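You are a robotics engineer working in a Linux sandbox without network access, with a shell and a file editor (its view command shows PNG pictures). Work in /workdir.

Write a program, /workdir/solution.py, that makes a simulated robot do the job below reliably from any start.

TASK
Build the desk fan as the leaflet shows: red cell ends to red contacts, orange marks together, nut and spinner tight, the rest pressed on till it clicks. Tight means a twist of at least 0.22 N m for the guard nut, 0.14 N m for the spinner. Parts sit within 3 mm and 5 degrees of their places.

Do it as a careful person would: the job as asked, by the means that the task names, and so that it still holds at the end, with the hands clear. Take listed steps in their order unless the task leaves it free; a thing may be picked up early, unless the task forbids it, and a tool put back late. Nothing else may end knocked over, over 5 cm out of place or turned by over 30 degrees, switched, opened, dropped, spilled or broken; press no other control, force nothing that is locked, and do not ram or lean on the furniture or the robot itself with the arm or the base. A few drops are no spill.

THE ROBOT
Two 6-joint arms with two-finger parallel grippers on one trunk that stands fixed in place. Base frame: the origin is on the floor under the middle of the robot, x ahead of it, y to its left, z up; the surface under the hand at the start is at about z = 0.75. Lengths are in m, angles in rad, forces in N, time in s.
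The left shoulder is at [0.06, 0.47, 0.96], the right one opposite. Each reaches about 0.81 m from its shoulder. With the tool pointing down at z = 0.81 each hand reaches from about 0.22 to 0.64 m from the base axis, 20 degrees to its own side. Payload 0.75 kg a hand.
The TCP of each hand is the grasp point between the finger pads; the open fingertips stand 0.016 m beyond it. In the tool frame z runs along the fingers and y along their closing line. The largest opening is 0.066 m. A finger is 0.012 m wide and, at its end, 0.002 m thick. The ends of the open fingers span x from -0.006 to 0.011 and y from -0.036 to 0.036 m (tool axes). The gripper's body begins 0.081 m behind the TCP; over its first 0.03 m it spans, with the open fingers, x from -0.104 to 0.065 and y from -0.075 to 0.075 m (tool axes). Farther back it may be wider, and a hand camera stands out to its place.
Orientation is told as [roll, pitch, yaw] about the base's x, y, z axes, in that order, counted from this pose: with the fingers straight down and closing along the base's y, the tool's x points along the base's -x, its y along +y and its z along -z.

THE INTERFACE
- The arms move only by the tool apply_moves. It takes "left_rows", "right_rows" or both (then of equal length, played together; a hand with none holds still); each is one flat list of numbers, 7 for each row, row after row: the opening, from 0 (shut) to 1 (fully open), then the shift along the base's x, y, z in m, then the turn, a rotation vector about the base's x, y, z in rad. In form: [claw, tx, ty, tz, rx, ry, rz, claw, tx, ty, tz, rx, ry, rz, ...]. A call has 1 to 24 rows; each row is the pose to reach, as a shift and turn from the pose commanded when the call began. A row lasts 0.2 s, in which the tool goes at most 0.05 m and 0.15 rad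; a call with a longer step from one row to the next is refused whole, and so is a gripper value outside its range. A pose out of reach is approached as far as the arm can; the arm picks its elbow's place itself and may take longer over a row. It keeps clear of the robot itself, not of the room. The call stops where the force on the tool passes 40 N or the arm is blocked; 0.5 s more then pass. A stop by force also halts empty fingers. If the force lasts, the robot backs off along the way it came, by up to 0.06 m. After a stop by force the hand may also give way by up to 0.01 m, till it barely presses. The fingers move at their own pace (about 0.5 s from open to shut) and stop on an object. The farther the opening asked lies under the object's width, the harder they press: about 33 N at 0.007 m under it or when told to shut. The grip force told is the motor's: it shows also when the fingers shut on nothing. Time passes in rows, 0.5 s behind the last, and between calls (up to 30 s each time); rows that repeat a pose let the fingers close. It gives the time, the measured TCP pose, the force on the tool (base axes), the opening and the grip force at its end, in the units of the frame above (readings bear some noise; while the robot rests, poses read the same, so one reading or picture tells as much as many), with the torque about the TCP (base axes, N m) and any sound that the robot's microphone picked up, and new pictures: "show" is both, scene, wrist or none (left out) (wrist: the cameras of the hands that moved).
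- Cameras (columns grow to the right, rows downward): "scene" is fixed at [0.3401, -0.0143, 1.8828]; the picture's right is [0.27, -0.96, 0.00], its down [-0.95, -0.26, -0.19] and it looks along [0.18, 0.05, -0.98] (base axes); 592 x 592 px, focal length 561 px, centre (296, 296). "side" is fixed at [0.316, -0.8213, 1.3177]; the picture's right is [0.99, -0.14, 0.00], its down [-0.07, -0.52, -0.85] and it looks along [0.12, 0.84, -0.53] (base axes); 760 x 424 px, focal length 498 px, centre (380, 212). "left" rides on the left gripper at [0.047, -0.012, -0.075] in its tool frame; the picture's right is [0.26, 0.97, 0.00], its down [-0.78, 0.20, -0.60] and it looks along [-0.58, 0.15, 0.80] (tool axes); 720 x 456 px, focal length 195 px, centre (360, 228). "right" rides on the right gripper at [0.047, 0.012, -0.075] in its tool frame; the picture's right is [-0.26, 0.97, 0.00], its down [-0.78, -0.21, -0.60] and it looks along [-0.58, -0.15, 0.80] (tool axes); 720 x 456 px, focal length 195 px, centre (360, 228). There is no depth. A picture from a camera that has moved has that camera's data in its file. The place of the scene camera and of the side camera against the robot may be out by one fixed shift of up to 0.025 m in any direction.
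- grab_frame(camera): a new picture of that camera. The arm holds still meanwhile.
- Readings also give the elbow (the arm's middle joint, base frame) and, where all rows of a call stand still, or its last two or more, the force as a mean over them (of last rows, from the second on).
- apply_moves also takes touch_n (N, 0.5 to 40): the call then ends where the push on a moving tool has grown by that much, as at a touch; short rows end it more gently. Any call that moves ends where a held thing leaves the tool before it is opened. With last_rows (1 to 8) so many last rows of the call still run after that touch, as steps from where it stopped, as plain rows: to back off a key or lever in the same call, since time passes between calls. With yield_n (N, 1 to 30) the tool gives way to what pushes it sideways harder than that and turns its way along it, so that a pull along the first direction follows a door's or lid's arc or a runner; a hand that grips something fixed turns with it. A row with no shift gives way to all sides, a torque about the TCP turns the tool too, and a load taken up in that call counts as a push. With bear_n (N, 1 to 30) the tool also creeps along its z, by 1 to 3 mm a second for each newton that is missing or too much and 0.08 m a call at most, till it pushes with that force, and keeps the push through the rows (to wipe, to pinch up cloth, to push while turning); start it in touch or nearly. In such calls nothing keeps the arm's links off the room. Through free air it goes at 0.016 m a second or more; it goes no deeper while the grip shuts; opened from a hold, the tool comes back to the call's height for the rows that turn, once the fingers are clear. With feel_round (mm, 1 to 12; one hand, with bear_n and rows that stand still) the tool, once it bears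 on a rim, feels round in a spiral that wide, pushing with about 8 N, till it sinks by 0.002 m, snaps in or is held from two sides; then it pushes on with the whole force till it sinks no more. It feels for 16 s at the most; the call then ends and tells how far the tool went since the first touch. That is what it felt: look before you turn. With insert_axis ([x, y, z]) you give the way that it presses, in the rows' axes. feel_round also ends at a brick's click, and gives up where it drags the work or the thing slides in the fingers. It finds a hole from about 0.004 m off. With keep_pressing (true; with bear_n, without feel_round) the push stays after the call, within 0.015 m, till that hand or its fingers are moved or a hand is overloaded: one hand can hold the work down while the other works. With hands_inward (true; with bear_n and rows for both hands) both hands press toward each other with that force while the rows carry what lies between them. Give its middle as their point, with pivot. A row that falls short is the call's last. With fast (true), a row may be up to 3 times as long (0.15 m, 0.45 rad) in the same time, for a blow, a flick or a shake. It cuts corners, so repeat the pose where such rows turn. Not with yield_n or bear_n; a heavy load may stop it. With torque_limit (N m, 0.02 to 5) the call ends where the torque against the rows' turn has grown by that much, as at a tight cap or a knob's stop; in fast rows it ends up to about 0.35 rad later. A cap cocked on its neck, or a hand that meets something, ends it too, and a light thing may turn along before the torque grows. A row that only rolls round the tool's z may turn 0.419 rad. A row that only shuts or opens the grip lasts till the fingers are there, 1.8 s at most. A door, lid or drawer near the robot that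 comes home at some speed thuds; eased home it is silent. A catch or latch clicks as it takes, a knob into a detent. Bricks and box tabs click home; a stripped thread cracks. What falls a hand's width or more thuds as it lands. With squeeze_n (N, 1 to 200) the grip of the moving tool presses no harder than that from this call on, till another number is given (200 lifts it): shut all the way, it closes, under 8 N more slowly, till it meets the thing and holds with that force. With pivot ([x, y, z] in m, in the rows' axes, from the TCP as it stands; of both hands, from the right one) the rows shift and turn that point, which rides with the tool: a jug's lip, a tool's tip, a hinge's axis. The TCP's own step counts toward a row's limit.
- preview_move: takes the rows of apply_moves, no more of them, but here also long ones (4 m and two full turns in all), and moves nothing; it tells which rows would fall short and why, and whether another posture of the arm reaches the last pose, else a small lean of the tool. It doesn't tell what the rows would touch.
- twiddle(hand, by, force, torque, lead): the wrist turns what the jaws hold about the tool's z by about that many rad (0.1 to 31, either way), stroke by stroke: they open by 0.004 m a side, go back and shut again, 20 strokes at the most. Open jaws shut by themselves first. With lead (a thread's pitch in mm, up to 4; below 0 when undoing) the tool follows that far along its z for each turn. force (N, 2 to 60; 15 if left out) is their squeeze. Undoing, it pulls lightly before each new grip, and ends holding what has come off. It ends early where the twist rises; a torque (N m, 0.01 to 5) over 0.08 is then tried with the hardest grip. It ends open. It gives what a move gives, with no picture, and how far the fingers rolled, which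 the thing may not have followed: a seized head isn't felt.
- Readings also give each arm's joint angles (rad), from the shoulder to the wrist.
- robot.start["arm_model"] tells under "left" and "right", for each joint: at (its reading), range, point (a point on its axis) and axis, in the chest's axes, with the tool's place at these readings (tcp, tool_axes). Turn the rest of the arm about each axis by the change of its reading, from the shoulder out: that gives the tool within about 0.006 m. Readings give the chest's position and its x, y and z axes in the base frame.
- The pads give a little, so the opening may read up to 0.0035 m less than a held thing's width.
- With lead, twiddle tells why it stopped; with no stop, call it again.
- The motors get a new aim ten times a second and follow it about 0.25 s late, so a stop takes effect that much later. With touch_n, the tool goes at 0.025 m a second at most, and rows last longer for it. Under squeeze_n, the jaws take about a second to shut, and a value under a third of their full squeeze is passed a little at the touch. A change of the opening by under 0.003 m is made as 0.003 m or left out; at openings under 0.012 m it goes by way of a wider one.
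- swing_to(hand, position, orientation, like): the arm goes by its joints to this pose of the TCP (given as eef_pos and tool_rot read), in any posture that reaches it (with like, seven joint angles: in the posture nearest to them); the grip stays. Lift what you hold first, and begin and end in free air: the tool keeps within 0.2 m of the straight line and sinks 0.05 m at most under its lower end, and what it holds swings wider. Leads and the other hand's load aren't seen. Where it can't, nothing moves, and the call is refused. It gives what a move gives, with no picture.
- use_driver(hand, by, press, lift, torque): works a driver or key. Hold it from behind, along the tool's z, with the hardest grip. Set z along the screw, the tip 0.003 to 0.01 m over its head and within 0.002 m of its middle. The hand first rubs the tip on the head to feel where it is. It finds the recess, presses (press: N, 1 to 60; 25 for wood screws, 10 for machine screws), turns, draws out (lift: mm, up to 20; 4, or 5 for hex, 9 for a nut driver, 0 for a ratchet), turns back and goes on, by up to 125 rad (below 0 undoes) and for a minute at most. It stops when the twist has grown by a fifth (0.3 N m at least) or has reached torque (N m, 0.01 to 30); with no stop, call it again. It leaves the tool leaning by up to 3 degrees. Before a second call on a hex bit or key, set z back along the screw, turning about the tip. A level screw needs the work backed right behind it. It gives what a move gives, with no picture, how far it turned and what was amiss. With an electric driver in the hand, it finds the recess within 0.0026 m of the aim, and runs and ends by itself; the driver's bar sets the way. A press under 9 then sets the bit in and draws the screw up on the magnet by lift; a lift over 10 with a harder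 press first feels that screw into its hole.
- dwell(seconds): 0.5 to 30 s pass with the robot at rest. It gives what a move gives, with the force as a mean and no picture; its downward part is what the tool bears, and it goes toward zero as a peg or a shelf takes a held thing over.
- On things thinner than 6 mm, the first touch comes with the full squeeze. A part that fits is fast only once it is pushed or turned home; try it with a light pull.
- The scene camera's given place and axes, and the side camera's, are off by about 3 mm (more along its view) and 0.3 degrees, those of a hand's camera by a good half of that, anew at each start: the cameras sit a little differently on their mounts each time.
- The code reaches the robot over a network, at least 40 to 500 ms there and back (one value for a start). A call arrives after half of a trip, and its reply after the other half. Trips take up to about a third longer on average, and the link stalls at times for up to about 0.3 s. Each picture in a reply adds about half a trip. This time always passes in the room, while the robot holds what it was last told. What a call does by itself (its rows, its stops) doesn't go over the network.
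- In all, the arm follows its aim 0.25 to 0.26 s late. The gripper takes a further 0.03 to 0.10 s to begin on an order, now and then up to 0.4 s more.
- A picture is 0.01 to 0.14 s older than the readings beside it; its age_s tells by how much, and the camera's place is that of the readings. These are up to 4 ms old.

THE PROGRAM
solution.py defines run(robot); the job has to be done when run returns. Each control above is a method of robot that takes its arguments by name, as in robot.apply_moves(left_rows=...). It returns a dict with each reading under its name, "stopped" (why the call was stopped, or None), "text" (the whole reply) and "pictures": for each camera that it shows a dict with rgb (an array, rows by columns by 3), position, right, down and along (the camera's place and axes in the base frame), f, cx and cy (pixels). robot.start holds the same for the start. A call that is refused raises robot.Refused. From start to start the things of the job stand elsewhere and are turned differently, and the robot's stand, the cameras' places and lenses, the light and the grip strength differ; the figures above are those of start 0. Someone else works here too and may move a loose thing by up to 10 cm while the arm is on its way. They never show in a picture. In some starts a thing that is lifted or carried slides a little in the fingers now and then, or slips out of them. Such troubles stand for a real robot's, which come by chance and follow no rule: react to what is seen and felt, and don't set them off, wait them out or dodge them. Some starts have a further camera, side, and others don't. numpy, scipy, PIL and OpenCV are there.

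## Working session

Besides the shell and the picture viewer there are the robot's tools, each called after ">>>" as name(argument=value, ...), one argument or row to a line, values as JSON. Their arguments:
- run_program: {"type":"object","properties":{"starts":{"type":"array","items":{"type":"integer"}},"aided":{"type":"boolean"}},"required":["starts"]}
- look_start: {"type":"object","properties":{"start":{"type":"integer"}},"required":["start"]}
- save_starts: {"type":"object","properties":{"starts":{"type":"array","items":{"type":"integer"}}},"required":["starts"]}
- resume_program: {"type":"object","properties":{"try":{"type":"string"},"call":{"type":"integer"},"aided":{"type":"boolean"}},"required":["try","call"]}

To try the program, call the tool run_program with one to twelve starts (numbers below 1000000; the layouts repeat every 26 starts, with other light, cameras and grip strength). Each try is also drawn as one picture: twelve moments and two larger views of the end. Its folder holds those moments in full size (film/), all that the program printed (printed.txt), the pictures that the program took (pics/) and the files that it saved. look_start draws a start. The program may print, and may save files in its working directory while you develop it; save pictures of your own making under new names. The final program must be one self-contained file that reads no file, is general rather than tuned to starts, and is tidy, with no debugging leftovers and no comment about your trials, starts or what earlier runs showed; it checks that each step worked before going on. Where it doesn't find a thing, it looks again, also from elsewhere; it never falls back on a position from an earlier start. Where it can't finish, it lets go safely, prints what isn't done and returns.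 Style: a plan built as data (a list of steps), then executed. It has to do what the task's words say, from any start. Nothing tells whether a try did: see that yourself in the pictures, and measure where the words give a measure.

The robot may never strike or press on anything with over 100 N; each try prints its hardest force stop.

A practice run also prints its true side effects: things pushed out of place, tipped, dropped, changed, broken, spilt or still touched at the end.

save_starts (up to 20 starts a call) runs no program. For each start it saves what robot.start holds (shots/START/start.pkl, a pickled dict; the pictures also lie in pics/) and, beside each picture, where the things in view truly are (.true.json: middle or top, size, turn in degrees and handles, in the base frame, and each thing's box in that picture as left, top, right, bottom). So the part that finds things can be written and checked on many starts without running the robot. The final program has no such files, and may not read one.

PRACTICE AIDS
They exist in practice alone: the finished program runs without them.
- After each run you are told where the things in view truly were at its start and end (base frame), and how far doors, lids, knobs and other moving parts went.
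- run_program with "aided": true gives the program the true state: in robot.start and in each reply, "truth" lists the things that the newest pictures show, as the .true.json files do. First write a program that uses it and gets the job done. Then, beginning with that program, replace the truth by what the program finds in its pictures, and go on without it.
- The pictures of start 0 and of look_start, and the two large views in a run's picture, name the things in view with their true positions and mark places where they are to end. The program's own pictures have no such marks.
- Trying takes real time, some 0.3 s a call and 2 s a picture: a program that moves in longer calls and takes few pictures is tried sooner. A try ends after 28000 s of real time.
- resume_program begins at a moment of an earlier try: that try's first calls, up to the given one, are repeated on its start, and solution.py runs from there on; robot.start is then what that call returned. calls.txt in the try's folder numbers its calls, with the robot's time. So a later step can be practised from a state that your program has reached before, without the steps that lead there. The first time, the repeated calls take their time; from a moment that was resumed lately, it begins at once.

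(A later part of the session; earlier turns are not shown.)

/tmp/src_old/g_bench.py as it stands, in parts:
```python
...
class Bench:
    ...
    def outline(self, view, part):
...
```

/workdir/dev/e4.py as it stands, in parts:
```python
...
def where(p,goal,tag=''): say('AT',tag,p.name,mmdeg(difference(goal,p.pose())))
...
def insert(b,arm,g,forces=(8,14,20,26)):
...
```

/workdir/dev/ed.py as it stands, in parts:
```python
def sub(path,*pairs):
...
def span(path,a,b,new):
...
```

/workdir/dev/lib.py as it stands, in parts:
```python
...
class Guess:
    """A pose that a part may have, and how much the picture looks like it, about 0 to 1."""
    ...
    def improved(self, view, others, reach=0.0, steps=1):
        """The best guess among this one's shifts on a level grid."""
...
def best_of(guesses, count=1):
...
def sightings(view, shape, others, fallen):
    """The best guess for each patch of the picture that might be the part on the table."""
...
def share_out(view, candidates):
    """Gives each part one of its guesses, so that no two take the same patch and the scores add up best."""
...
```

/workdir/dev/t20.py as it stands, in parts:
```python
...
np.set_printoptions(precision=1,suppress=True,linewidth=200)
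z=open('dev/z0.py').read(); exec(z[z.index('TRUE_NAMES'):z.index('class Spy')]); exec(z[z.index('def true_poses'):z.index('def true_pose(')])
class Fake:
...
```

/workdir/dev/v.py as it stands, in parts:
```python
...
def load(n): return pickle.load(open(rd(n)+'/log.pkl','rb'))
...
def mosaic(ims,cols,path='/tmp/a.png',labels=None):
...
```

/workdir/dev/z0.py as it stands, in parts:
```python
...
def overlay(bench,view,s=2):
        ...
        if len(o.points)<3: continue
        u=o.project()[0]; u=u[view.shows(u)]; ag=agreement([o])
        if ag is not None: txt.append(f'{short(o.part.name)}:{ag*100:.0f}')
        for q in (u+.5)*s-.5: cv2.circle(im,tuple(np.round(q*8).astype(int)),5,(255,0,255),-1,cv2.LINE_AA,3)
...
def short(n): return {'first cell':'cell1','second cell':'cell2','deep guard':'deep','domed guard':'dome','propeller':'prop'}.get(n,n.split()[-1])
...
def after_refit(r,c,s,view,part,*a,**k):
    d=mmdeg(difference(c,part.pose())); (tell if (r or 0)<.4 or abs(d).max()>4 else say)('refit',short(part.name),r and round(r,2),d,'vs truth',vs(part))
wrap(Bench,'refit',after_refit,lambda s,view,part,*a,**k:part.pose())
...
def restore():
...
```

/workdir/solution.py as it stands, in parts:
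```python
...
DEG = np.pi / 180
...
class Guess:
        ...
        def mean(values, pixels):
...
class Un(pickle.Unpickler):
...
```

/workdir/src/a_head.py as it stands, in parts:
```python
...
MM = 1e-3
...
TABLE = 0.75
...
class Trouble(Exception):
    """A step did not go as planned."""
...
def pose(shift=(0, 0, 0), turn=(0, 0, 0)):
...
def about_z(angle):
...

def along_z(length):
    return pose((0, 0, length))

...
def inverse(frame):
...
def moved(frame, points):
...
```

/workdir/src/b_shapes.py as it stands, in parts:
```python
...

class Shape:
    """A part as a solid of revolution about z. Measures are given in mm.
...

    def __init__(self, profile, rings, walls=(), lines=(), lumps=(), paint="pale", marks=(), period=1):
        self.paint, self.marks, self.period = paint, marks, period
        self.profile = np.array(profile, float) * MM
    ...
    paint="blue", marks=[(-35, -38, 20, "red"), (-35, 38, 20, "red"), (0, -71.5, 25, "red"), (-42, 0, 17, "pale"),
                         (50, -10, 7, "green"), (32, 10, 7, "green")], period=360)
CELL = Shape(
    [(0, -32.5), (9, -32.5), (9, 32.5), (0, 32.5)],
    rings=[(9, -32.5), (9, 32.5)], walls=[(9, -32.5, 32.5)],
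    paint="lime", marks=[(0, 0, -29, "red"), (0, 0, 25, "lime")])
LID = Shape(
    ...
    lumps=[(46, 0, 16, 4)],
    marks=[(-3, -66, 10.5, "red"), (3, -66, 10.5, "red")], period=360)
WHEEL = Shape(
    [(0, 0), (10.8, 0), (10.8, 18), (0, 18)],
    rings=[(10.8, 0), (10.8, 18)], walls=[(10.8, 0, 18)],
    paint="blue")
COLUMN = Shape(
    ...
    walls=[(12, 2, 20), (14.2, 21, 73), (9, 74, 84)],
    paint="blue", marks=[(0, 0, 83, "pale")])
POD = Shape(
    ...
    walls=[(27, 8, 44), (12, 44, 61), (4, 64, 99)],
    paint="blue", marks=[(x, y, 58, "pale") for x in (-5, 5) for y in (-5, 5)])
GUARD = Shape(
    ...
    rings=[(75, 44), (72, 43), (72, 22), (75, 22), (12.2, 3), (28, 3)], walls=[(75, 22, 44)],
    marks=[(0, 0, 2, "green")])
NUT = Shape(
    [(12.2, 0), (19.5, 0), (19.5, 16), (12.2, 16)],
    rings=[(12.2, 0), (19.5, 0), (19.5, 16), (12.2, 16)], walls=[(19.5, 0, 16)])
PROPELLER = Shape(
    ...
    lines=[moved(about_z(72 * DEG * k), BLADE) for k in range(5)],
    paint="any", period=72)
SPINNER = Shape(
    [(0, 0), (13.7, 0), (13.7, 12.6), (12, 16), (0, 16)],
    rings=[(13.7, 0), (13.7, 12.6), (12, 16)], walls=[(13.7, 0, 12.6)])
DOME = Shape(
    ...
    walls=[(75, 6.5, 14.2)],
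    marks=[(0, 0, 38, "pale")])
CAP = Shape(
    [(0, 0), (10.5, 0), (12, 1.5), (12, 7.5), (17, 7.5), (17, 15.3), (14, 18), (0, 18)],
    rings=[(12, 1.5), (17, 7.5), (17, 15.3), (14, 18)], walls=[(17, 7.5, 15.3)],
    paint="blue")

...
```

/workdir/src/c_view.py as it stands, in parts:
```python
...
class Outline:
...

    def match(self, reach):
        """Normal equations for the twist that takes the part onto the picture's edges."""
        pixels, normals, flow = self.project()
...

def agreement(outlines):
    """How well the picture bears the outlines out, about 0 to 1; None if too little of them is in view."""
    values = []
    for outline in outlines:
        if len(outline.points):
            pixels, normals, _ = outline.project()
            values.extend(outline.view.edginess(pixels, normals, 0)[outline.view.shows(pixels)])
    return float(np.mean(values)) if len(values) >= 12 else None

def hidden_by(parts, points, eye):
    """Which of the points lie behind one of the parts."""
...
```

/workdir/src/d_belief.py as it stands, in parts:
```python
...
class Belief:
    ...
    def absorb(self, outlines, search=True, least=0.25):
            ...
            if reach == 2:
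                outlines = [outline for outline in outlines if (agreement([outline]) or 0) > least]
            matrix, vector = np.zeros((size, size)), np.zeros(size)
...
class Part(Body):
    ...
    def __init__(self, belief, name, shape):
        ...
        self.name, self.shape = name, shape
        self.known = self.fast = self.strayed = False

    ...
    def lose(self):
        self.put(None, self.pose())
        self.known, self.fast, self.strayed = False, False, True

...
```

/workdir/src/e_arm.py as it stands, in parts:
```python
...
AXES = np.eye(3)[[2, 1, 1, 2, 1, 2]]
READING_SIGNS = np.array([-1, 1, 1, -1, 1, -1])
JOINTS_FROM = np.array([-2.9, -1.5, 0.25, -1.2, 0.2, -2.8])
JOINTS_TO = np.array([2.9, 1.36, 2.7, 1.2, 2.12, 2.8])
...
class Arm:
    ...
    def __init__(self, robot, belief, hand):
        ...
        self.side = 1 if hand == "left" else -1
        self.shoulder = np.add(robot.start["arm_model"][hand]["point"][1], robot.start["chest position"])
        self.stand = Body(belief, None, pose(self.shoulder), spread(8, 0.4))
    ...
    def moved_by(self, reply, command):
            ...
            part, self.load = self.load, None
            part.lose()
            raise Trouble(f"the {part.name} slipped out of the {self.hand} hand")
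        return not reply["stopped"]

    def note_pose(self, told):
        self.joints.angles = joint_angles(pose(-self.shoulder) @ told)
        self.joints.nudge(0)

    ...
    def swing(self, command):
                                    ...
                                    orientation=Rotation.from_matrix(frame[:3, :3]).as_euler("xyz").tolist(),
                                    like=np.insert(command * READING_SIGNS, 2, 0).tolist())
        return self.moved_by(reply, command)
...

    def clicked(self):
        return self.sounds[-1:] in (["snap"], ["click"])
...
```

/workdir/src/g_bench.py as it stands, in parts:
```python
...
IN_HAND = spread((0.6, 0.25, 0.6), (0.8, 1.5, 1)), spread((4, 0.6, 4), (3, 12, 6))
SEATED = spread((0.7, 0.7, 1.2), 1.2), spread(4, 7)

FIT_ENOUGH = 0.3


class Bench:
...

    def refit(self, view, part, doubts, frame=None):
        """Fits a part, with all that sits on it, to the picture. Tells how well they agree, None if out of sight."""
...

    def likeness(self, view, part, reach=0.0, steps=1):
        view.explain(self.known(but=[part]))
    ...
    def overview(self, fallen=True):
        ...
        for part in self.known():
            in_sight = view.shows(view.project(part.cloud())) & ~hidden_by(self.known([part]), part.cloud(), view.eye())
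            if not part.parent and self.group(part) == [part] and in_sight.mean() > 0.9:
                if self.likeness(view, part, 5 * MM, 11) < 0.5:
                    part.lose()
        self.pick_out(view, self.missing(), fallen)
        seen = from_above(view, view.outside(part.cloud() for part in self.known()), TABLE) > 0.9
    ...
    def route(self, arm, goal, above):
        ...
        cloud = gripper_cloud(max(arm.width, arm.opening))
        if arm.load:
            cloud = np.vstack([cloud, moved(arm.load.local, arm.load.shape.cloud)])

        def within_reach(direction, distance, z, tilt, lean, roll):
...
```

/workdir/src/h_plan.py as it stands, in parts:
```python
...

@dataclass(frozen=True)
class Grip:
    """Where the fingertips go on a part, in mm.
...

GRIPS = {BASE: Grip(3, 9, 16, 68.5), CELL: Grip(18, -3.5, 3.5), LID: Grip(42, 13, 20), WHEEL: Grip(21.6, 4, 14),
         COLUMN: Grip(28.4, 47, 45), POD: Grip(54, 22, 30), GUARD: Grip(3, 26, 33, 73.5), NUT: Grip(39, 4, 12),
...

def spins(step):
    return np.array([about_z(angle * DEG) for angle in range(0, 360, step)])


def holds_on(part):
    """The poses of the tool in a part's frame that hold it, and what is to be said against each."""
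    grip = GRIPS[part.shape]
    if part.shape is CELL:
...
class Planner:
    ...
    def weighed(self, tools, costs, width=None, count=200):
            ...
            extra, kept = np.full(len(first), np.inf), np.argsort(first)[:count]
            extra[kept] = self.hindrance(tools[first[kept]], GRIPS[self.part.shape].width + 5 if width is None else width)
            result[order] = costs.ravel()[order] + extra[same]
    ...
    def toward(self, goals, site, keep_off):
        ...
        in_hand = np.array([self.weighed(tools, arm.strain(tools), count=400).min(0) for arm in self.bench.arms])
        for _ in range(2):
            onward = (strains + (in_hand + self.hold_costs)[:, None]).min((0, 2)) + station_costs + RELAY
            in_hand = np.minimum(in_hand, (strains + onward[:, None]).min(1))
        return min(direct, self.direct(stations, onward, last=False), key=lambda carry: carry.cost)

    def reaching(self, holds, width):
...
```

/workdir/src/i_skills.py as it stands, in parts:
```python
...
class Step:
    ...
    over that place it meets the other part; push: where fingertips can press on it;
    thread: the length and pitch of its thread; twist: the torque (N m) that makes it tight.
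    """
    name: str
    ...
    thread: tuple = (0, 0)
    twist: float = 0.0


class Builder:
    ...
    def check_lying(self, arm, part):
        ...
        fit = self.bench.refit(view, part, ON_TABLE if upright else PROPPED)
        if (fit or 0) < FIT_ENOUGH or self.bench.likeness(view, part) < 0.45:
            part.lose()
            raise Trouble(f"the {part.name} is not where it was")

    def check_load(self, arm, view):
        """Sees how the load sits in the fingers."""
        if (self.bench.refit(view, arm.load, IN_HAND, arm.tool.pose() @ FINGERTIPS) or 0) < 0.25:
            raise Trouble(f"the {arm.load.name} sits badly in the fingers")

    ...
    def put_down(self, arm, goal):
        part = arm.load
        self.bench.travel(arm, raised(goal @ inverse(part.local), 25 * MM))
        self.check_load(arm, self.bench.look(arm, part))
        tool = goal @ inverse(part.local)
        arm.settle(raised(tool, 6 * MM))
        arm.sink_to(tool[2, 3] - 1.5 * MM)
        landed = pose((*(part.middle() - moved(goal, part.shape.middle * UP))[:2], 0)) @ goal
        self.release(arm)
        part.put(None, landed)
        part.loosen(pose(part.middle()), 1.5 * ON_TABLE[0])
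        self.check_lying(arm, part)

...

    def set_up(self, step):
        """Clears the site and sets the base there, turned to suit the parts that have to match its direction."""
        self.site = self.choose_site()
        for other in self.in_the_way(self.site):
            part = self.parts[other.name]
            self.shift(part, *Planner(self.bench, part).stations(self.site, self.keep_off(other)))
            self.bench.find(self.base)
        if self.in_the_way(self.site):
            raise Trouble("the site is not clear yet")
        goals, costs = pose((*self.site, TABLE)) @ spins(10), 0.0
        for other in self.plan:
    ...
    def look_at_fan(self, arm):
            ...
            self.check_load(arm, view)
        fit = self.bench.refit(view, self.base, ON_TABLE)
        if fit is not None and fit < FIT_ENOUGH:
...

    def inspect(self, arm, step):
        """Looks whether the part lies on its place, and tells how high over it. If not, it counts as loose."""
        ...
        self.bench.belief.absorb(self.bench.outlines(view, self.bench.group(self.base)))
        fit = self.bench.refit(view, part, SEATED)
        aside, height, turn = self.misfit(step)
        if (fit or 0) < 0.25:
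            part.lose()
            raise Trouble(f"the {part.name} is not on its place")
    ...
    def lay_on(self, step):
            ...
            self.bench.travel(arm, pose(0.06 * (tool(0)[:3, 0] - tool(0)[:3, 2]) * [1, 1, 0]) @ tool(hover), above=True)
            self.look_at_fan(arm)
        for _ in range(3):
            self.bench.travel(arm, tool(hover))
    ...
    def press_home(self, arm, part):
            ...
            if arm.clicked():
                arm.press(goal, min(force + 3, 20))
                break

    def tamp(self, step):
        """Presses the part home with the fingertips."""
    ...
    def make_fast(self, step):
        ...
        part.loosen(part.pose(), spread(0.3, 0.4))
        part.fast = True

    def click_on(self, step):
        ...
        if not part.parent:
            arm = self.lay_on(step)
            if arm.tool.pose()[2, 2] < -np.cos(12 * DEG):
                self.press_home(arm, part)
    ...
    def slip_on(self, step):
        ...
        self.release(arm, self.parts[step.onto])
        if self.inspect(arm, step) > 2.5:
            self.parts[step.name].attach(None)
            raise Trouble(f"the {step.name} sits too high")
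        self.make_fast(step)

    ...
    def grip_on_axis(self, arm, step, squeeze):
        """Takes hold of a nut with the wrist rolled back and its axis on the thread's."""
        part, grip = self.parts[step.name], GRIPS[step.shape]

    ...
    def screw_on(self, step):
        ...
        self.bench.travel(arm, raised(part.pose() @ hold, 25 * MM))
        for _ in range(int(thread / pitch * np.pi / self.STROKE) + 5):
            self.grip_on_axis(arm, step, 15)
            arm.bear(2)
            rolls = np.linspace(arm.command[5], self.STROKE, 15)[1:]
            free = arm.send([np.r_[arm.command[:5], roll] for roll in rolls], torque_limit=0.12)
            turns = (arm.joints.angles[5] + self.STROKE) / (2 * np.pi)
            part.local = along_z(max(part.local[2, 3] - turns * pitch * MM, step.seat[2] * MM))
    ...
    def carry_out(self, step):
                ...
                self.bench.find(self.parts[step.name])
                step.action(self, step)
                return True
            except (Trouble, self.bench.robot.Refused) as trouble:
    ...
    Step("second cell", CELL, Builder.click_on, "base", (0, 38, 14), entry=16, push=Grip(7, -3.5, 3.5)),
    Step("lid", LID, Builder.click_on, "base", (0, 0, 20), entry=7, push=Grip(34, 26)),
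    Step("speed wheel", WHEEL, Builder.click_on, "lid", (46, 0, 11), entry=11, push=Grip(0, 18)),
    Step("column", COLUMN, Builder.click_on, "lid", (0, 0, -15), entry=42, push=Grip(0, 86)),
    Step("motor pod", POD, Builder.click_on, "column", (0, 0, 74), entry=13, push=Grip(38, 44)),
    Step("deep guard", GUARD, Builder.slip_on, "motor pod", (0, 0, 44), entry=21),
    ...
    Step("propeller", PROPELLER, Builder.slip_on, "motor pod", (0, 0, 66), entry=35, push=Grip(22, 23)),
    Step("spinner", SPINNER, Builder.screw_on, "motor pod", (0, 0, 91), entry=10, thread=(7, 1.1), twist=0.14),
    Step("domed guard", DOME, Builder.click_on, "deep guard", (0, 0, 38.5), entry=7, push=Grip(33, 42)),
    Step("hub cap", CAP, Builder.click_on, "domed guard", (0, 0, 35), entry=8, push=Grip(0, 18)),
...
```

```bash
cd /workdir; W=70 dev/S 039 'refit base|TROUBLE|REFUSED' | cut -c1-330; echo; dev/S 039_start52 | cut -c1-700 | tail -1; dev/S 039_start74 take; dev/S 039_start56 'take col'; dev/S 039_start55 'take pod'
```

```text
## 039_start52: 79 refit base 0.04 [0. 0. -0. 0. -0. -0.] vs truth [40.4 60.6 -0.1]|79 TROUBLE the base is not where it was|88 TROUBLE there is no way to get hold of the base|94 TROUBLE there is no way to get hold of the base|95 TROUBLE there is no way to get hold of the base|96 TROUBLE there is no way to get hold of the base|97
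## 039_start53: 65 refit base 0.85 [-5. -1.3 -1.6 1.1 0.3 -4.3] vs truth [7.4 -7.2 3.8|151 refit base -0.08 [-0. 0. 0. -0. -0. 0.] vs truth [-15.5 -15. 0.4]|151 TROUBLE the fan is not where it was|176 refit base 0.64 [17.5 8.1 -0. 0. 0. 4.8] vs truth [2. -6.9 0.4]|178 refit base 0.13 [4.4 -0.8 -0.1 -0. 0. -2.3] vs truth [6.4 -7.
## 039_start55: 158 refit base 0.3 [-0.1 0.9 -0. 0. 0. 0.2] vs truth [-6.4 3.7 0.3]|250 REFUSED swing_to it found no way there; nothing moved|380 refit base 0.54 [1.9 -4.8 0.1 -0. -0. 0.7] vs truth [-6.1 2.4 1.]|398 refit base 0.57 [-0.2 -4.8 0. 0. 0. -1.6] vs truth [-4.9 3.2 1.]|504 refit base 0.71 [0.2 -4.4 0. -0. 0. -4.8] vs 
## 039_start56: 33 TROUBLE the second cell is not where it was|225 REFUSED swing_to it found no way there; nothing moved|227 REFUSED swing_to it found no way there; nothing moved|228 REFUSED swing_to it found no way there; nothing moved|229 REFUSED swing_to it found no way there; nothing moved|230 REFUSED swing_to it found no wa
## 039_start57: 183 TROUBLE the lid lies askew|201 refit base 0.72 [-0.5 1.1 0.5 0. -0. 4.9] vs truth [2.8 -11.7 1.2]|203 refit base 0.27 [-0.5 1.7 0. -0. 0. 0.] vs truth [2.3 -10. 1.2]|203 TROUBLE the fan is not where it was|235 refit base 0.18 [-0.4 3.9 0.2 0. 0. 0.] vs truth [1.4 -5.7 1.3]|235 TROUBLE the fan is not where it 
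## 039_start59: 316 refit base -0.0 [-0. 0. 0. 0. -0. -0.] vs truth [15.1 3.4 0.5]|316 TROUBLE the fan is not where it was|327 refit base 0.03 [-0. 0. 0. 0. -0. -0.] vs truth [15.1 3.5 0.5]|327 TROUBLE the fan is not where it was|338 refit base 0.01 [-0. 0. -0. -0. 0. -0.] vs truth [15.1 3.5 0.5]|338 TROUBLE the fan is not where
## 039_start68: 77 TROUBLE the site is not clear yet|365 refit base -0.05 [-0. 0. 0. -0. 0. -0.] vs truth [-10.8 71.6 6.7]|365 TROUBLE the fan is not where it was|376 refit base 0.09 [-8.8 -10.9 -0.1 0. -0. -5.2] vs truth [-15.6 54.7|376 TROUBLE the fan is not where it was|387 refit base 0.01 [0. -0. 0. -0. -0. 0.] vs truth [-17
## 039_start70: 
## 039_start71: 158 refit base 0.16 [2.7 2.1 0.1 -0. -0. -0.1] vs truth [12.4 1.1 0.3]|158 TROUBLE the fan is not where it was|172 TROUBLE the lid is not where it was|199 refit base 0.14 [3.7 0.9 0.1 -0. -0. -0.3] vs truth [13.9 -0.5 0.9|199 TROUBLE the fan is not where it was|225 refit base 0.33 [-0.3 -0.1 0. 0. 0. 0.7] vs trut
## 039_start73: 328 refit base 0.04 [0. 0. 0. 0. -0. 0.] vs truth [-19.3 68.1 3.6]|328 TROUBLE the fan is not where it was|339 refit base 0.01 [-0. -0. 0. 0. 0. -0.] vs truth [-53.8 73.5 0.6]|339 TROUBLE the fan is not where it was|350 refit base 0.01 [-0. -0. 0. 0. 0. 0.] vs truth [-52.8 73.5 0.6]|350 TROUBLE the fan is not whe
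## 039_start74: 69 REFUSED swing_to it found no way there; nothing moved|71 REFUSED swing_to it found no way there; nothing moved|72 REFUSED swing_to it found no way there; nothing moved|73 REFUSED swing_to it found no way there; nothing moved|74 REFUSED swing_to it found no way there; nothing moved|75 REFUSED swing_to it found 
## 039_start75: 500 refit base 0.71 [0.9 -4.3 -0. -0. 0. -4.4] vs truth [-2.5 2.8 0.5]|509 refit base 0.7 [0.2 -3.9 0. 0. -0. -5.3] vs truth [-2.2 3.9 0.5]|536 refit base 0.69 [-0.4 -4.5 0.2 -0. 0. -5.8] vs truth [-1.3 2.8 0.6|

28 == base t=79|29 take column r 2.7 61/16/0/-1 > 39/16/0/-1|52 take pod r 1.3 57/8/-1/-6 > 53/8/-1/-9|74 take base l 6.5 59/5/-7/-55 > 55/8/1/6|79 refit base 0.04 [0. 0. -0. 0. -0. -0.] vs truth [40.4 60.6 -0.1]|79 TROUBLE the base is not where it was|85 adopt base 0.98 [528.3 16. 750.] tilt 0 [1.8 13. 0.] [(0, -90)]|85 overview missing ['base'] -> []|88 adopt base 0.73 [529. 15.5 776.] tilt 180 [2.5 12.5 26.] [(0, -90)]|88 take base l inf 71/180/0/126 > 60/0/0/-64|88 TROUBLE there is no way to get hold of the base|94 take base l inf 71/180/0/126 > 60/0/0/-64|94 TROUBLE there is no way to get hold of the base|95 take base l inf 71/180/0/126 > 60/0/0/-64|95 TROUBLE there is no way to get hol

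## 039_start74: 27 take cell1 l 1.7 57/10/-1/-91 > 42/2/10/-12|54 take base r 7.2 64/20/-13/-31 > 57/14/20/54|
## 039_start56: 208 take column r 9.9 75/56/0/0 > 53/12/-55/-75|
## 039_start55: 235 take pod r 4.2 69/40/0/0 > 52/8/-39/-77|263 take pod l 0.4 41/0/0/3 > 55/0/0/-2|
```

```bash
cd /workdir && W=130 dev/R 039_start59 306 316 | grep -v 'tool moved'; W=130 dev/R 039_start73 323 328| grep -v 'tool moved'; W=130 dev/R 039_start75 503 509| grep -v 'tool moved'; python - <<'EOF'
import sys; sys.path.insert(0,'/workdir')
from solution import *
for s,n in[(74,69),(74,71),(56,225),(56,227),(55,250),(55,256)]:
    R=[r for r in pickle.load(open(f'runs/039_start{s}/rec.pkl','rb')) if r[0]<=n][-2:]
    print(s,n,*[(r[0],r[2][-1],r[3]/DEG) for r in R])
EOF
```

```text
 # refit nut 0.44 [-0.3 -0.4 0.2 -1.7 0.9 -0. ] vs truth [14.7 3.7 2. ]
 # refit base 0.61 [0. -0. 0.1 0. 0. 0. ] vs truth [14. 3.4 0.6]
 @ 306 hover err [0.7 0.2 1.3] [(4,-151.0)]
 @ 306 laid [0.6 8.3 2.2]
 # look 306 pod:28 deep:66 nut:44 dome:73
307 r=(6,[0,0.1,1.1,-0.8,-0.2,-0.1,-0.2]) -> p=[304.1,-26.7,901.2] F=[-7.3,-14,3.4] Mz=0.02 w=38.9 g=33.0 
308 r=(3,[0,1.2,0.8,10.7,0.8,-0.5,-0.2]) -> p=[303.9,-26.7,901.6] F=[-4,-9.3,-3.6] Mz=0.05 w=38.9 g=32.9 
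309 r=(1,[53,0,0,0,0,0,0]) -> p=[304.2,-27,902.4] F=[-4.8,-8.5,-2.6] Mz=0.02 w=52.9 g=0.1 
310 r=(4,[53,-1.4,0,49.6,0.7,-0.4,-0.5]) -> p=[303.8,-25,941.6] F=[1.4,3.1,-7.3] Mz=0.02 w=52.9 g=0.1 
311 r=(1,[66,0,0,0,0,0,0]) -> p=[303.7,-25,942.3] F=[1.7,3.4,-5.2] Mz=0.01 w=65.8 g=0.1 
 # refit nut 0.44 [0. 0.3 -0.1 1.1 -0.6 0.1] vs truth [14.8 3.1 1. ]
 @ 312 inspect nut [0.3 8.4 0.9] err [0.3 -0.1 0.4] []
 # look 312 pod:52 deep:73 nut:44 prop:96 spinner:82 dome:71
313 r=(5,[66,-0.8,-1.1,-18.5,1,-2.2,1]) -> p=[303.4,-26.1,926.5] F=[8.9,19.5,0.3] Mz=-0.01 w=65.8 g=0.0 
314 r=(1,[53,0,0,0,0,0,0]) -> p=[303.9,-26,926.7] F=[10.3,18.6,0.4] Mz=-0.05 w=52.9 g=0.1 
315 swing_to -> p=[305.5,-31.5,926.6] F=[-6.3,-10.2,-1.7] Mz=0.15 w=52.9 g=0.0 
 @ 316 refit base -0.0 [-0. 0. 0. 0. -0. -0.] vs truth [15.1 3.4 0.5]
 @ 316 TROUBLE the fan is not where it was
 # look 316 pod:13 deep:-4 nut:5
323 r=(1,[66,0,0,0,0,0,0]) -> p=[305.3,-11.7,945] F=[4.4,9.4,-2.6] Mz=0.01 w=65.7 g=0.2 
 # refit nut 0.5 [0.1 -0.1 0.4 0. -0.5 0. ] vs truth [2.6 6.1 1.5]
 @ 324 inspect nut [0.1 8.6 1.2] err [0. 0.1 0.6] []
 # look 324 pod:41 deep:70 nut:50 dome:74 cap:77
325 r=(5,[66,-2.7,0.6,-16,0.9,-2.7,-0.4]) -> p=[304.6,-9.6,932.5] F=[10.6,20.8,0.4] Mz=0.05 w=65.7 g=0.1 
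326 r=(1,[53,0,0,0,0,0,0]) -> p=[305,-9.9,933.5] F=[6.5,11.9,-2] Mz=-0.01 w=52.8 g=0.0 
327 swing_to -> p=[279.6,0.8,920.4] F=[-9,-3.2,4.4] Mz=-0.2 w=51.6 g=0.1 
 @ 328 refit base 0.04 [0. 0. 0. 0. -0. 0.] vs truth [-19.3 68.1 3.6]
 @ 328 TROUBLE the fan is not where it was
 # look 328 pod:6 deep:7 nut:-1
503 swing_to -> p=[300.9,-39.5,947] F=[1,1.2,4.9] Mz=0.02 w=41.3 g=0.0 
 # settled [-0.4 0.5 -0.1 -0. 0.2 -0.1]
504 r=(1,[0,0,0,0,0,0,0]) squeeze_n=15 -> p=[300.1,-39.8,945.3] F=[-2.4,-5.6,3.3] Mz=-0.01 w=27.3 g=12.3 
505 swing_to -> p=[300.1,-39.8,945.3] F=[2.8,4.3,5.5] Mz=0.0 w=27.3 g=13.2 
506 r=(14,[0,0,0,0,-1,-0.4,52.3]) torque_limit=0.12 -> p=[302,-42.9,944.7] F=[-0.5,-1.3,4.3] Mz=0.04 w=27.1 g=16.1 
507 r=(1,[41.4,0,0,0,0,0,0]) -> p=[300.7,-43,942.5] F=[-6.8,-13.2,-2.7] Mz=0.06 w=41.1 g=0.2 
508 swing_to -> p=[301,-41.3,958.7] F=[1.3,1.5,-6] Mz=0.0 w=41.1 g=0.2 
 @ 509 refit base 0.7 [0.2 -3.9 0. 0. -0. -5.3] vs truth [-2.2 3.9 0.5]
 # look 509 deep:87 prop:71 spinner:31
74 69 (68, 'send', array([ 73.2,  58.8,  57.2, -25.5,  56.6,  81.5])) (69, 'l', array([ 73.2,  61.2,  57.2, -26.1,  55.3,  82.6]))
74 71 (70, 'send', array([ 38.2,  28.5, 118.5, -44.4,  33.7, 111.7])) (71, 'send', array([ 38.2,  30.2, 118.5, -46.4,  32.5, 114.2]))
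56 225 (224, 'send', array([  39.4,   57.4,   56.7,   56.6,   84.5, -115.3])) (225, 'l', array([  39.3,   60.3,   58. ,   56.6,   81.8, -117.1]))
56 227 (226, 'send', array([ 76.4,  60.8,  50.8, -60.2,  33.4,  82.1])) (227, 'send', array([ 76.4,  67.2,  50.7, -69.4,  30.3,  92.9]))
55 250 (249, 'send', array([  44.8,   48. ,   60.2,   42. ,   76.8, -107.7])) (250, 'l', array([  44.8,   51.3,   61.5,   42. ,   74.9, -109.3]))
55 256 (255, 'send', array([67.6, 69.3, 42.2, -9.6, 27.1, 14.1])) (256, 'send', array([67.6, 69.3, 42.2, -9.6, 27.1, 14.1]))
```

```bash
cd /workdir && W=100 dev/S 039_start57 | grep '== lid' | cut -c1-520; W=100 dev/S 039_start55 | grep '== spinner' | cut -c1-1000;  W=100 dev/S 039_start56 | grep '== base' | cut -c1-420; grep -h "stopped" runs/039_start70/log.txt | grep -v torque | cut -c1-200
```

```text
157 == lid t=249|158 take lid l 1.9 61/16/-1/-4 > 55/14/7/25|170 hover err [0.4 0.4 -0.1] [(0, -38)]|172 hover err [-0.6 0. 1.1] [(1, -39)]|178 hover err [-1.7 6.3 -0.4] [(0, -38)]|178 laid [6.6 0.6 0.1]|183 TROUBLE the lid lies askew|188 take lid r 0.3 52/0/0/-39 > 51/0/0/-39|201 refit base 0.72 [-0.5 1.1 0.5 0. -0. 4.9] vs truth [2.8 -11.7 1.2]|201 hover err [-0.6 2.1 -1.1] [(0, -41)]|203 refit base 0.27 [-0.5 1.7 0. -0. 0. 0.] vs truth [2.3 -10. 1.2]|203 TROUBLE the fan is not where it was|213 adopt lid 1.05 [29
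463 == spinner t=794|464 take spinner r 1.5 42/0/0/12 > 51/0/0/70|476 hover err [0.8 -0.3 -1.5] [(2, 174)]|484 hover err [1.5 0.1 -1.2] [(2, 174)]|484 laid [0.8 6.9 0.2]|490 inspect spinner [0.5 6.4 0.7] err [0.1 -0.2 -0.6] []|504 refit base 0.71 [0.2 -4.4 0. -0. 0. -4.8] vs truth [-4.6 2.4 1.]|549 refit base 0.69 [0.2 -4.4 0.1 -0. 0. -3.9] vs truth [-2.5 2.5 1.]|570 tighten True 0.48|575 refit spinner 0.41 [1.3 -7.7 16.5 7.1 3.6 0.1] vs truth [-1.3 -3.7 17.5]|575 TROUBLE the spinner lies askew|580 take spinner r 1.5 48/4/-7/8 > 48/0/0/-1|582 refit spinner 0.37 [-5.6 1. -0.8 -2.1 1. 0.2] vs truth [-6.6 -3.1 16.7]|588 TROUBLE the fingers missed the spinner|593 take spinner r 1.5 47/1/-6/8 > 48/0/0/-1|601 TROUBLE the fingers missed the spinner|606 take spinner r 1.5 47/5/-7/9 > 48/0/0/-1|614 TROUBLE the fingers missed the spinner|619 take spinner r 1.6 47/9/-6/9 > 48/0/0/-1|628 TROUBLE the fingers missed the spinner|633 take spinner r 1.7 47/11/-6/10 > 48/0/0/-1|641 TROUBLE the fingers m
27 == base t=77|28 take cell2 l 0.6 53/0/0/-58 > 46/0/0/-8|33 refit cell2 -0.01 [-0. 0. -0. 0. 0. -0.] vs truth [53.7 -27.6 0.2]|33 TROUBLE the second cell is not where it was|39 adopt cell2 0.84 [334. 86.6 759.] tilt 90 [-5. -3.4 0.] [(100, -172)]|39 overview missing ['cell2'] -> []|39 take cell2 l 0.6 47/0/0/-62 > 46/0/0/-8|62 take base r 3.9 59/2/-8/-72 > 55/7/4/26
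180 t=266.7  l=(6,[0.0,-1.6,4.3,-9.1,1.0,0.4,-0.0]) -> p=[265.8, -23.7, 796.6] F=[2.9, -11.8, 3.0] Mz=-0.01 w=19.5 g=33.1 {'stopped': 'stopped in row 6 (left hand): the force on the tool passed its li
```

```bash
cd /workdir && W=120 dev/R 039_start70 177 181 | grep -v '#'; python - <<'EOF'
import sys,cv2; sys.path.insert(0,'/workdir/dev'); from v import mosaic
L=[(55,575),(55,490),(55,476),(59,312),(75,509),(57,178)]
ims=[cv2.imread(f'/workdir/runs/039_start{s}/v{n:04d}.jpg')[...,::-1] for s,n in L]
mosaic([im[400:760,520:920] if k<5 else cv2.resize(im[200:912,320:1120],(400,360)) for k,im in enumerate(ims)],3,labels=[str(l) for l in L])
EOF
```

```text
 @ 177 hover err [2.6 -0.7 -2. ] [(4,-51.0)]
 @ 177 laid [1.4 6.1 0.8]
178 l=(6,[0,-3.6,6.2,-7,1.9,0.3,-0]) -> p=[265.8,-23.2,796.6] F=[4.2,-9.3,14.6] Mz=0.0 w=19.5 g=33.1 
179 l=(6,[0,-1.9,5.1,-16.5,1.2,0.5,0]) -> p=[266,-23.4,796.4] F=[3.3,-10,32.3] Mz=-0.08 w=19.5 g=32.6 
180 l=(6,[0,-1.6,4.3,-9.1,1,0.4,-0]) -> p=[265.8,-23.7,796.6] F=[2.9,-11.8,3] Mz=-0.01 w=19.5 g=33.1 {'stopped': 'stoppe
181 l=(3,[0,2.1,-5,14.1,-1.3,-0.7,-0]) -> p=[265.6,-24.1,799.8] F=[-1.7,5.7,-4.8] Mz=0.03 w=19.5 g=33.0 
```

View /tmp/a.png

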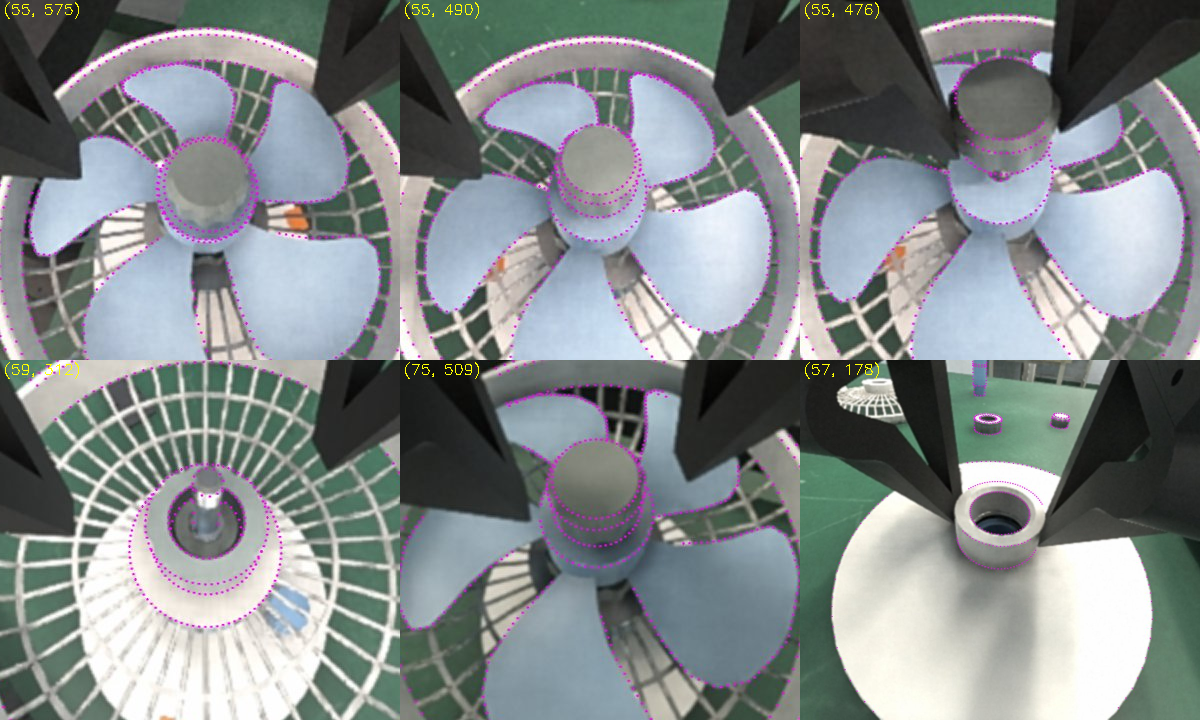

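```bash
cd /workdir && python - <<'EOF'
import sys; sys.path.insert(0,'/workdir')
from solution import *
b=Un(open('runs/039_start56/b0225.pkl','rb')).load(); a=b.arms[1]; print(a.joints.angles/DEG,np.array(a.reply['right_joint angles'])/DEG)
s=pickle.load(open('shots/7/start.pkl','rb'))
np.set_printoptions(precision=2)
for h in('left','right'): print(np.array(s['arm_model'][h]['axis'])[[0,4,6]].ravel())
for s in (55,70,75):
    R=[r for r in pickle.load(open(f'runs/039_start{s}/rec.pkl','rb')) if r[2]!='goal']
    D=np.array([np.r_[(q[4]-p[4])[:5],(p[3]-p[4])[:5],(q[3]-q[4])[:5]]/DEG for p,q in zip(R,R[1:]) if 'screw_on' in q[2][-2:] and q[4][5]-p[4][5]>5])
    print(s,len(D),'moved',D[:,:5].mean(0),'sd',D[:,:5].std(0),'cmd-q before',D[:,5:10].mean(0),'after',D[:,10:].mean(0))
    if s==75: print(D[:,0])
EOF
```

```text
[  39.3   58.8   56.8   55.9   84.1 -115.1] [  39.3   47.6    0.    68.    55.9   84.1 -115.1]
[ 0.    0.   -1.   -0.9   0.44  0.04  0.01 -0.01  1.  ]
[ 0.    0.    1.    0.61  0.79 -0.08 -0.01 -0.01 -1.  ]
55 14 moved [-0.26  0.11  0.02 -0.09  0.44] sd [0.11 0.05 0.08 0.07 0.15] cmd-q before [-0.03 -0.37 -0.2  -0.03  0.23] after [ 0.23 -0.47 -0.22  0.07 -0.21]
70 14 moved [-0.14  0.09  0.06  0.01  0.21] sd [0.11 0.08 0.12 0.1  0.23] cmd-q before [-0.04 -0.37 -0.12  0.08  0.18] after [ 0.11 -0.47 -0.18  0.06 -0.02]
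75 14 moved [-0.26  0.1   0.04 -0.07  0.38] sd [0.1  0.06 0.12 0.1  0.2 ] cmd-q before [ 0.01 -0.32 -0.16  0.06  0.23] after [ 0.28 -0.42 -0.2   0.13 -0.15]
[-0.21 -0.31 -0.46 -0.23 -0.18 -0.33 -0.08 -0.29 -0.42 -0.25 -0.19 -0.26 -0.3  -0.15]
```

```bash
cd /workdir && cat > /tmp/p.py <<'EOF'
import sys; sys.path.insert(0,'dev')
from ed import *
sub('src/e_arm.py',("command * READING_SIGNS, 2, 0)","command * self.senses, 2, 0)"),
("READING_SIGNS = np.array([-1, 1, 1, -1, 1, -1])\n",""),
("        self.shoulder = np.add(","        self.senses = np.where(AXES[:, 2], -self.side, 1)\n        self.shoulder = np.add("),
("    def clicked(self):",'''    def push(self):
        return self.reply[self.hand + "_force"][2]

    def clicked(self):'''))
span('src/c_view.py',"    def match(self, reach):","    def match(self, reach):"[:0]+'        """Normal equations','''    def agreement(self):
        """How well the picture bears out each edge point that it shows, about 0 to 1."""
        if not len(self.points):
            return np.zeros(0)
        pixels, normals, _ = self.project()
        return self.view.edginess(pixels, normals, 0)[self.view.shows(pixels)]

    def match(self, reach):
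''')
span('src/c_view.py',"def agreement(outlines):","def hidden_by",'''def agreement(outlines):
    """The mean agreement of these outlines, and on how many points it rests."""
    values = np.concatenate([outline.agreement() for outline in outlines])
    return values.sum() / max(len(values), 20), len(values)


''')
sub('src/d_belief.py',("(agreement([outline]) or 0) > least","agreement([outline])[0] > least"),
("self.known = self.fast = self.strayed = False","self.grip = shape.grip\n        self.known = self.strayed = False"),
("self.known, self.fast, self.strayed = False, False, True","self.known, self.strayed = False, True"))
# grips move to the shapes
h=open('src/h_plan.py').read(); i=h.index('@dataclass(frozen=True)\nclass Grip'); j=h.index('GRIPS = {'); grip=h[i:j]
span('src/h_plan.py','@dataclass(frozen=True)\nclass Grip','TILTS =','')
span('src/h_plan.py','def spins(step)','def holds_on','')
sub('src/a_head.py',("def along_z(",'''def spins(step):
    """Turns all round z, `step` degrees apart."""
    return np.array([about_z(angle * DEG) for angle in range(0, 360, step)])


def along_z('''))
sub('src/b_shapes.py',("class Shape:",grip+"class Shape:"),
("def __init__(self, profile, rings, walls=(), lines=(), lumps=(), paint=\"pale\", marks=(), period=1):\n        self.paint, self.marks, self.period = paint, marks, period","def __init__(self, profile, rings, walls=(), lines=(), lumps=(), paint=\"pale\", marks=(), period=1, grip=None):\n        self.paint, self.marks, self.period, self.grip = paint, marks, period, grip"),
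('(32, 10, 7, "green")], period=360)','(32, 10, 7, "green")],\n    period=360, grip=Grip(3, 9, 16, 68.5))'),
('(0, 0, 25, "lime")])','(0, 0, 25, "lime")], grip=Grip(18, -3.5, 3.5))'),
('(3, -66, 10.5, "red")], period=360)','(3, -66, 10.5, "red")], period=360, grip=Grip(42, 13, 20))'),
('walls=[(10.8, 0, 18)],\n    paint="blue")','walls=[(10.8, 0, 18)],\n    paint="blue", grip=Grip(21.6, 4, 14))'),
('marks=[(0, 0, 83, "pale")])','marks=[(0, 0, 83, "pale")], grip=Grip(28.4, 47, 45))'),
('for y in (-5, 5)])','for y in (-5, 5)], grip=Grip(54, 22, 30))'),
('marks=[(0, 0, 2, "green")])','marks=[(0, 0, 2, "green")], grip=Grip(3, 26, 33, 73.5))'),
('walls=[(19.5, 0, 16)])','walls=[(19.5, 0, 16)],\n    grip=Grip(39, 4, 12))'),
('period=72)','period=72, grip=Grip(36, 14.5, 21))'),
('walls=[(13.7, 0, 12.6)])','walls=[(13.7, 0, 12.6)],\n    grip=Grip(27.4, 3.5, 11.5))'),
('marks=[(0, 0, 38, "pale")])','marks=[(0, 0, 38, "pale")], grip=Grip(44, 32.5, 39))'),
('walls=[(17, 7.5, 15.3)],\n    paint="blue")','walls=[(17, 7.5, 15.3)],\n    paint="blue", grip=Grip(34, 8.5, 14.5))'))
for f in('src/h_plan.py','src/i_skills.py'):
    s=open(f).read().replace('GRIPS[part.shape]','part.grip').replace('GRIPS[self.part.shape]','self.part.grip').replace('GRIPS[step.shape]','step.shape.grip'); open(f,'w').write(s)
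span('src/g_bench.py',"    def refit(","    def likeness",'''    def refit(self, view, part, doubts, frame=None, least=20):
        """Fits a part, with all that sits on it, to the picture; a wider doubt has to earn its place.

        Tells how well they agree, or None if fewer than `least` edge points are in sight.
        """
        before, outcomes = self.belief.saved(), []
        if agreement(self.outlines(view, self.group(part)))[1] < least:
            return None
        for rank, doubt in enumerate(doubts):
            self.belief.restore(before)
            part.loosen(pose(part.middle()) if frame is None else frame, doubt)
            self.belief.absorb(self.outlines(view, self.group(part)))
            fit, count = agreement(self.outlines(view, self.group(part)))
            if rank == 0 or fit > FIT_ENOUGH:
                outcomes.append((fit - rank * (0.06 + 1 / np.sqrt(count + 1)), fit, self.belief.saved()))
        _, fit, state = max(outcomes, key=lambda outcome: outcome[0])
        self.belief.restore(state)
        return fit

''')
sub('src/g_bench.py',("FIT_ENOUGH = 0.3","FIT_ENOUGH = 0.25"),
("SEATED = spread((0.7, 0.7, 1.2), 1.2), spread(4, 7)\n","""SEATED = spread((0.7, 0.7, 1.2), 1.2), spread(4, 7)
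ON_THREAD = (spread((0.2, 0.2, 2), 0.3),)
CARRIED_OFF = ON_TABLE[0], spread((50, 50, 0), (0, 0, 5))
"""),
("""            if not part.parent and self.group(part) == [part] and in_sight.mean() > 0.9:
                if self.likeness(view, part, 5 * MM, 11) < 0.5:
                    part.lose()
""","""            if part.parent or in_sight.mean() < 0.9:
                continue
            if group == [part] and self.likeness(view, part, 5 * MM, 11) < 0.5:
                part.lose()
            elif group != [part] and agreement(self.outlines(view, group))[0] < 0.3:
                self.refit(view, part, CARRIED_OFF)
"""),
("""            in_sight = view.shows(view.project(part.cloud())) & ~hidden_by(self.known([part]), part.cloud(), view.eye())
""","""            group = self.group(part)
            in_sight = view.shows(view.project(part.cloud())) & ~hidden_by(self.known(group), part.cloud(), view.eye())
"""),
("""        part.lose()
        self.pick_out(self.look(arm), [part], fallen=True)
""","""        part.lose()
        view = self.look(arm)
        view.explain(self.known())
        as_thought = Guess(part.shape, part.pose()).improved(view, self.known(), 5 * MM, 21)
        for _, guess in share_out(view, {part: best_of([as_thought, *sightings(view, part.shape, self.known(), True)])}):
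            self.adopt(view, part, guess)
"""))
sub('src/i_skills.py',
("""        arm, grip, cloud = carry.arm, part.grip, part.shape.cloud
""","""        arm, grip = carry.arm, part.grip
        cloud = moved(inverse(part.pose()), np.vstack([other.cloud() for other in self.bench.group(part)]))
"""),
("""        if (fit or 0) < FIT_ENOUGH or self.bench.likeness(view, part) < 0.45:
            part.lose()
""","""        alone = self.bench.group(part) == [part]
        if (fit or 0) < FIT_ENOUGH or alone and self.bench.likeness(view, part) < 0.45:
            if alone:
                part.lose()
"""),
("or 0) < 0.25:\n            raise Trouble(f\"the {arm.load.name} sits","or 0) < 0.2:\n            raise Trouble(f\"the {arm.load.name} sits"),
("    twist: float = 0.0\n","    twist: float = 0.0\n    handle: Grip = None\n"),
("that makes it tight.\n","that makes it tight;\n    handle: where the fan can be carried by it.\n"),
("fit = self.bench.refit(view, self.base, ON_TABLE)","fit = self.bench.refit(view, self.base, ON_TABLE, least=70)"),
("def inspect(self, arm, step):","def inspect(self, arm, step, doubts=SEATED):"),
("fit = self.bench.refit(view, part, SEATED)","fit = self.bench.refit(view, part, doubts)"),
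("""        if (fit or 0) < 0.25:
            part.lose()""","""        if doubts is ON_THREAD:
            return height
        if (fit or 0) < 0.2:
            part.lose()"""),
("""            self.look_at_fan(arm)
            _, height, turn""","""            self.check_load(arm, self.bench.look(arm, self.base, part))
            _, height, turn"""),
("""                arm.press(goal, min(force + 3, 20))
                break
""","""                arm.press(goal, min(force + 3, 20))
            if arm.clicked() or arm.push() > 30:
                break
"""),
("        part.fast = True\n","""        if step.handle:
            self.base.grip = Grip(step.handle.width, step.handle.low + self.height_of(step) / MM)
"""),
("""        arm = self.lay_on(step)
        if step.push and""","""        self.parts[step.name].attach(None)
        arm = self.lay_on(step)
        if step.push and"""),
("""            self.parts[step.name].attach(None)
            raise Trouble(f"the {step.name} sits too high")""","""            raise Trouble(f"the {step.name} sits too high")"""),
("""        for _ in range(int(thread""","""        home = self.base.place()
        for _ in range(int(thread"""),
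("""            rolls = np.linspace(arm.command[5], self.STROKE, 15)[1:]
            free = arm.send([np.r_[arm.command[:5], roll] for roll in rolls], torque_limit=0.12)
""","""            homeward = np.clip(home - self.base.place(), -3 * MM, 3 * MM) * [1, 1, 0]
            end = np.r_[joint_angles(pose(homeward) @ chain(arm.command)[-1])[:5], self.STROKE]
            free = arm.send(np.linspace(arm.command, end, 15)[1:], torque_limit=0.12)
"""),
("""        if self.inspect(arm, step) > 2.5:
            raise Trouble(f"the {part.name} is jammed")""","""        if self.inspect(arm, step, ON_THREAD) > 2.8:
            raise Trouble(f"the {part.name} is jammed")"""),
("""        if arm.load:
            part = arm.load
            stations""","""        part = arm.load
        step = next((step for step in self.plan[1:] if self.parts[step.name] is part), None)
        if step and self.misfit(step)[0] < 8 and self.misfit(step)[1] < step.entry:
            self.release(arm, self.parts[step.onto])
        elif part:
            stations"""),
("""            self.release(arm)
            part.lose()
""","""            self.release(arm)
            if self.bench.group(part) == [part]:
                part.lose()
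"""),
("""                step.action(self, step)
""","""                if step.onto and not self.parts[step.name].parent and attempt < 4:
                    self.keep_site(step)
                step.action(self, step)
"""),
("entry=7, push=Grip(34, 26))","entry=7, push=Grip(34, 26), handle=LID.grip)"),
("push=Grip(0, 86))","push=Grip(0, 86), handle=COLUMN.grip)"),
("push=Grip(38, 44))","push=Grip(38, 44), handle=Grip(8, 91))"),
("twist=0.14)","twist=0.14,\n         handle=SPINNER.grip)"),
("push=Grip(33, 42))","push=Grip(33, 42),\n         handle=DOME.grip)"),
("""    def set_up(self, step):""",'''    def clear_site(self, but=None):
        for step in self.in_the_way(self.site):
            if step is not but:
                part = self.parts[step.name]
                self.bench.find(part)
                self.shift(part, *Planner(self.bench, part).stations(self.site, self.keep_off(step)))

    def keep_site(self, step):
        """Undoes what has come in the way of the work."""
        self.clear_site(but=step)
        if length(self.base.place()[:2] - self.site) > 35 * MM:
            self.shift(self.base, pose((*self.site, TABLE)) @ spins(10), 0.0)

    def set_up(self, step):'''),
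("""        for other in self.in_the_way(self.site):
            part = self.parts[other.name]
            self.shift(part, *Planner(self.bench, part).stations(self.site, self.keep_off(other)))
            self.bench.find(self.base)
        if self.in_the_way(self.site):
            raise Trouble("the site is not clear yet")
""","""        for _ in range(2):
            if self.in_the_way(self.site):
                self.clear_site()
                self.bench.find(self.base)
"""))
sub('dev/z0.py',("ag=agreement([o])\n        if ag is not None:","ag,n=agreement([o])\n        if n>=12:"),
("'refit',short(part.name),r and round(r,2),d,","'refit',short(part.name),r and round(float(r),2),agreement(s.outlines(view,s.group(part)))[1],d,"),
("(r or 0)<.4 or","(r or 0)<.3 or"))
EOF
python /tmp/p.py && python dev/build.py z0.py && python dev/t20.py "[0]" && grep -n "GRIPS\|\.fast" src/*.py
```

```text
0 [30.5 -3. ] 1  base l7.0 62/22/-10/-22>57/23/5/12; cell l3.1 53/0/0/-52>52/0/0/86; cell l5.4 40/0/0/51>59/10/-1/-93; lid l3.3 66/32/-1/-1>55/30/-12/-21; whee l2.1 40/8/0/3>56/8/-1/-8; colu r3.0 60/16/-1/-2>50/16/0/1; nut r2.0 37/0/0/4>51/0/0/1; dome r4.2 71/40/-1/-2>50/40/1/1; cap l5.2 31/6/5/38>56/8/-1/-4; 3
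```

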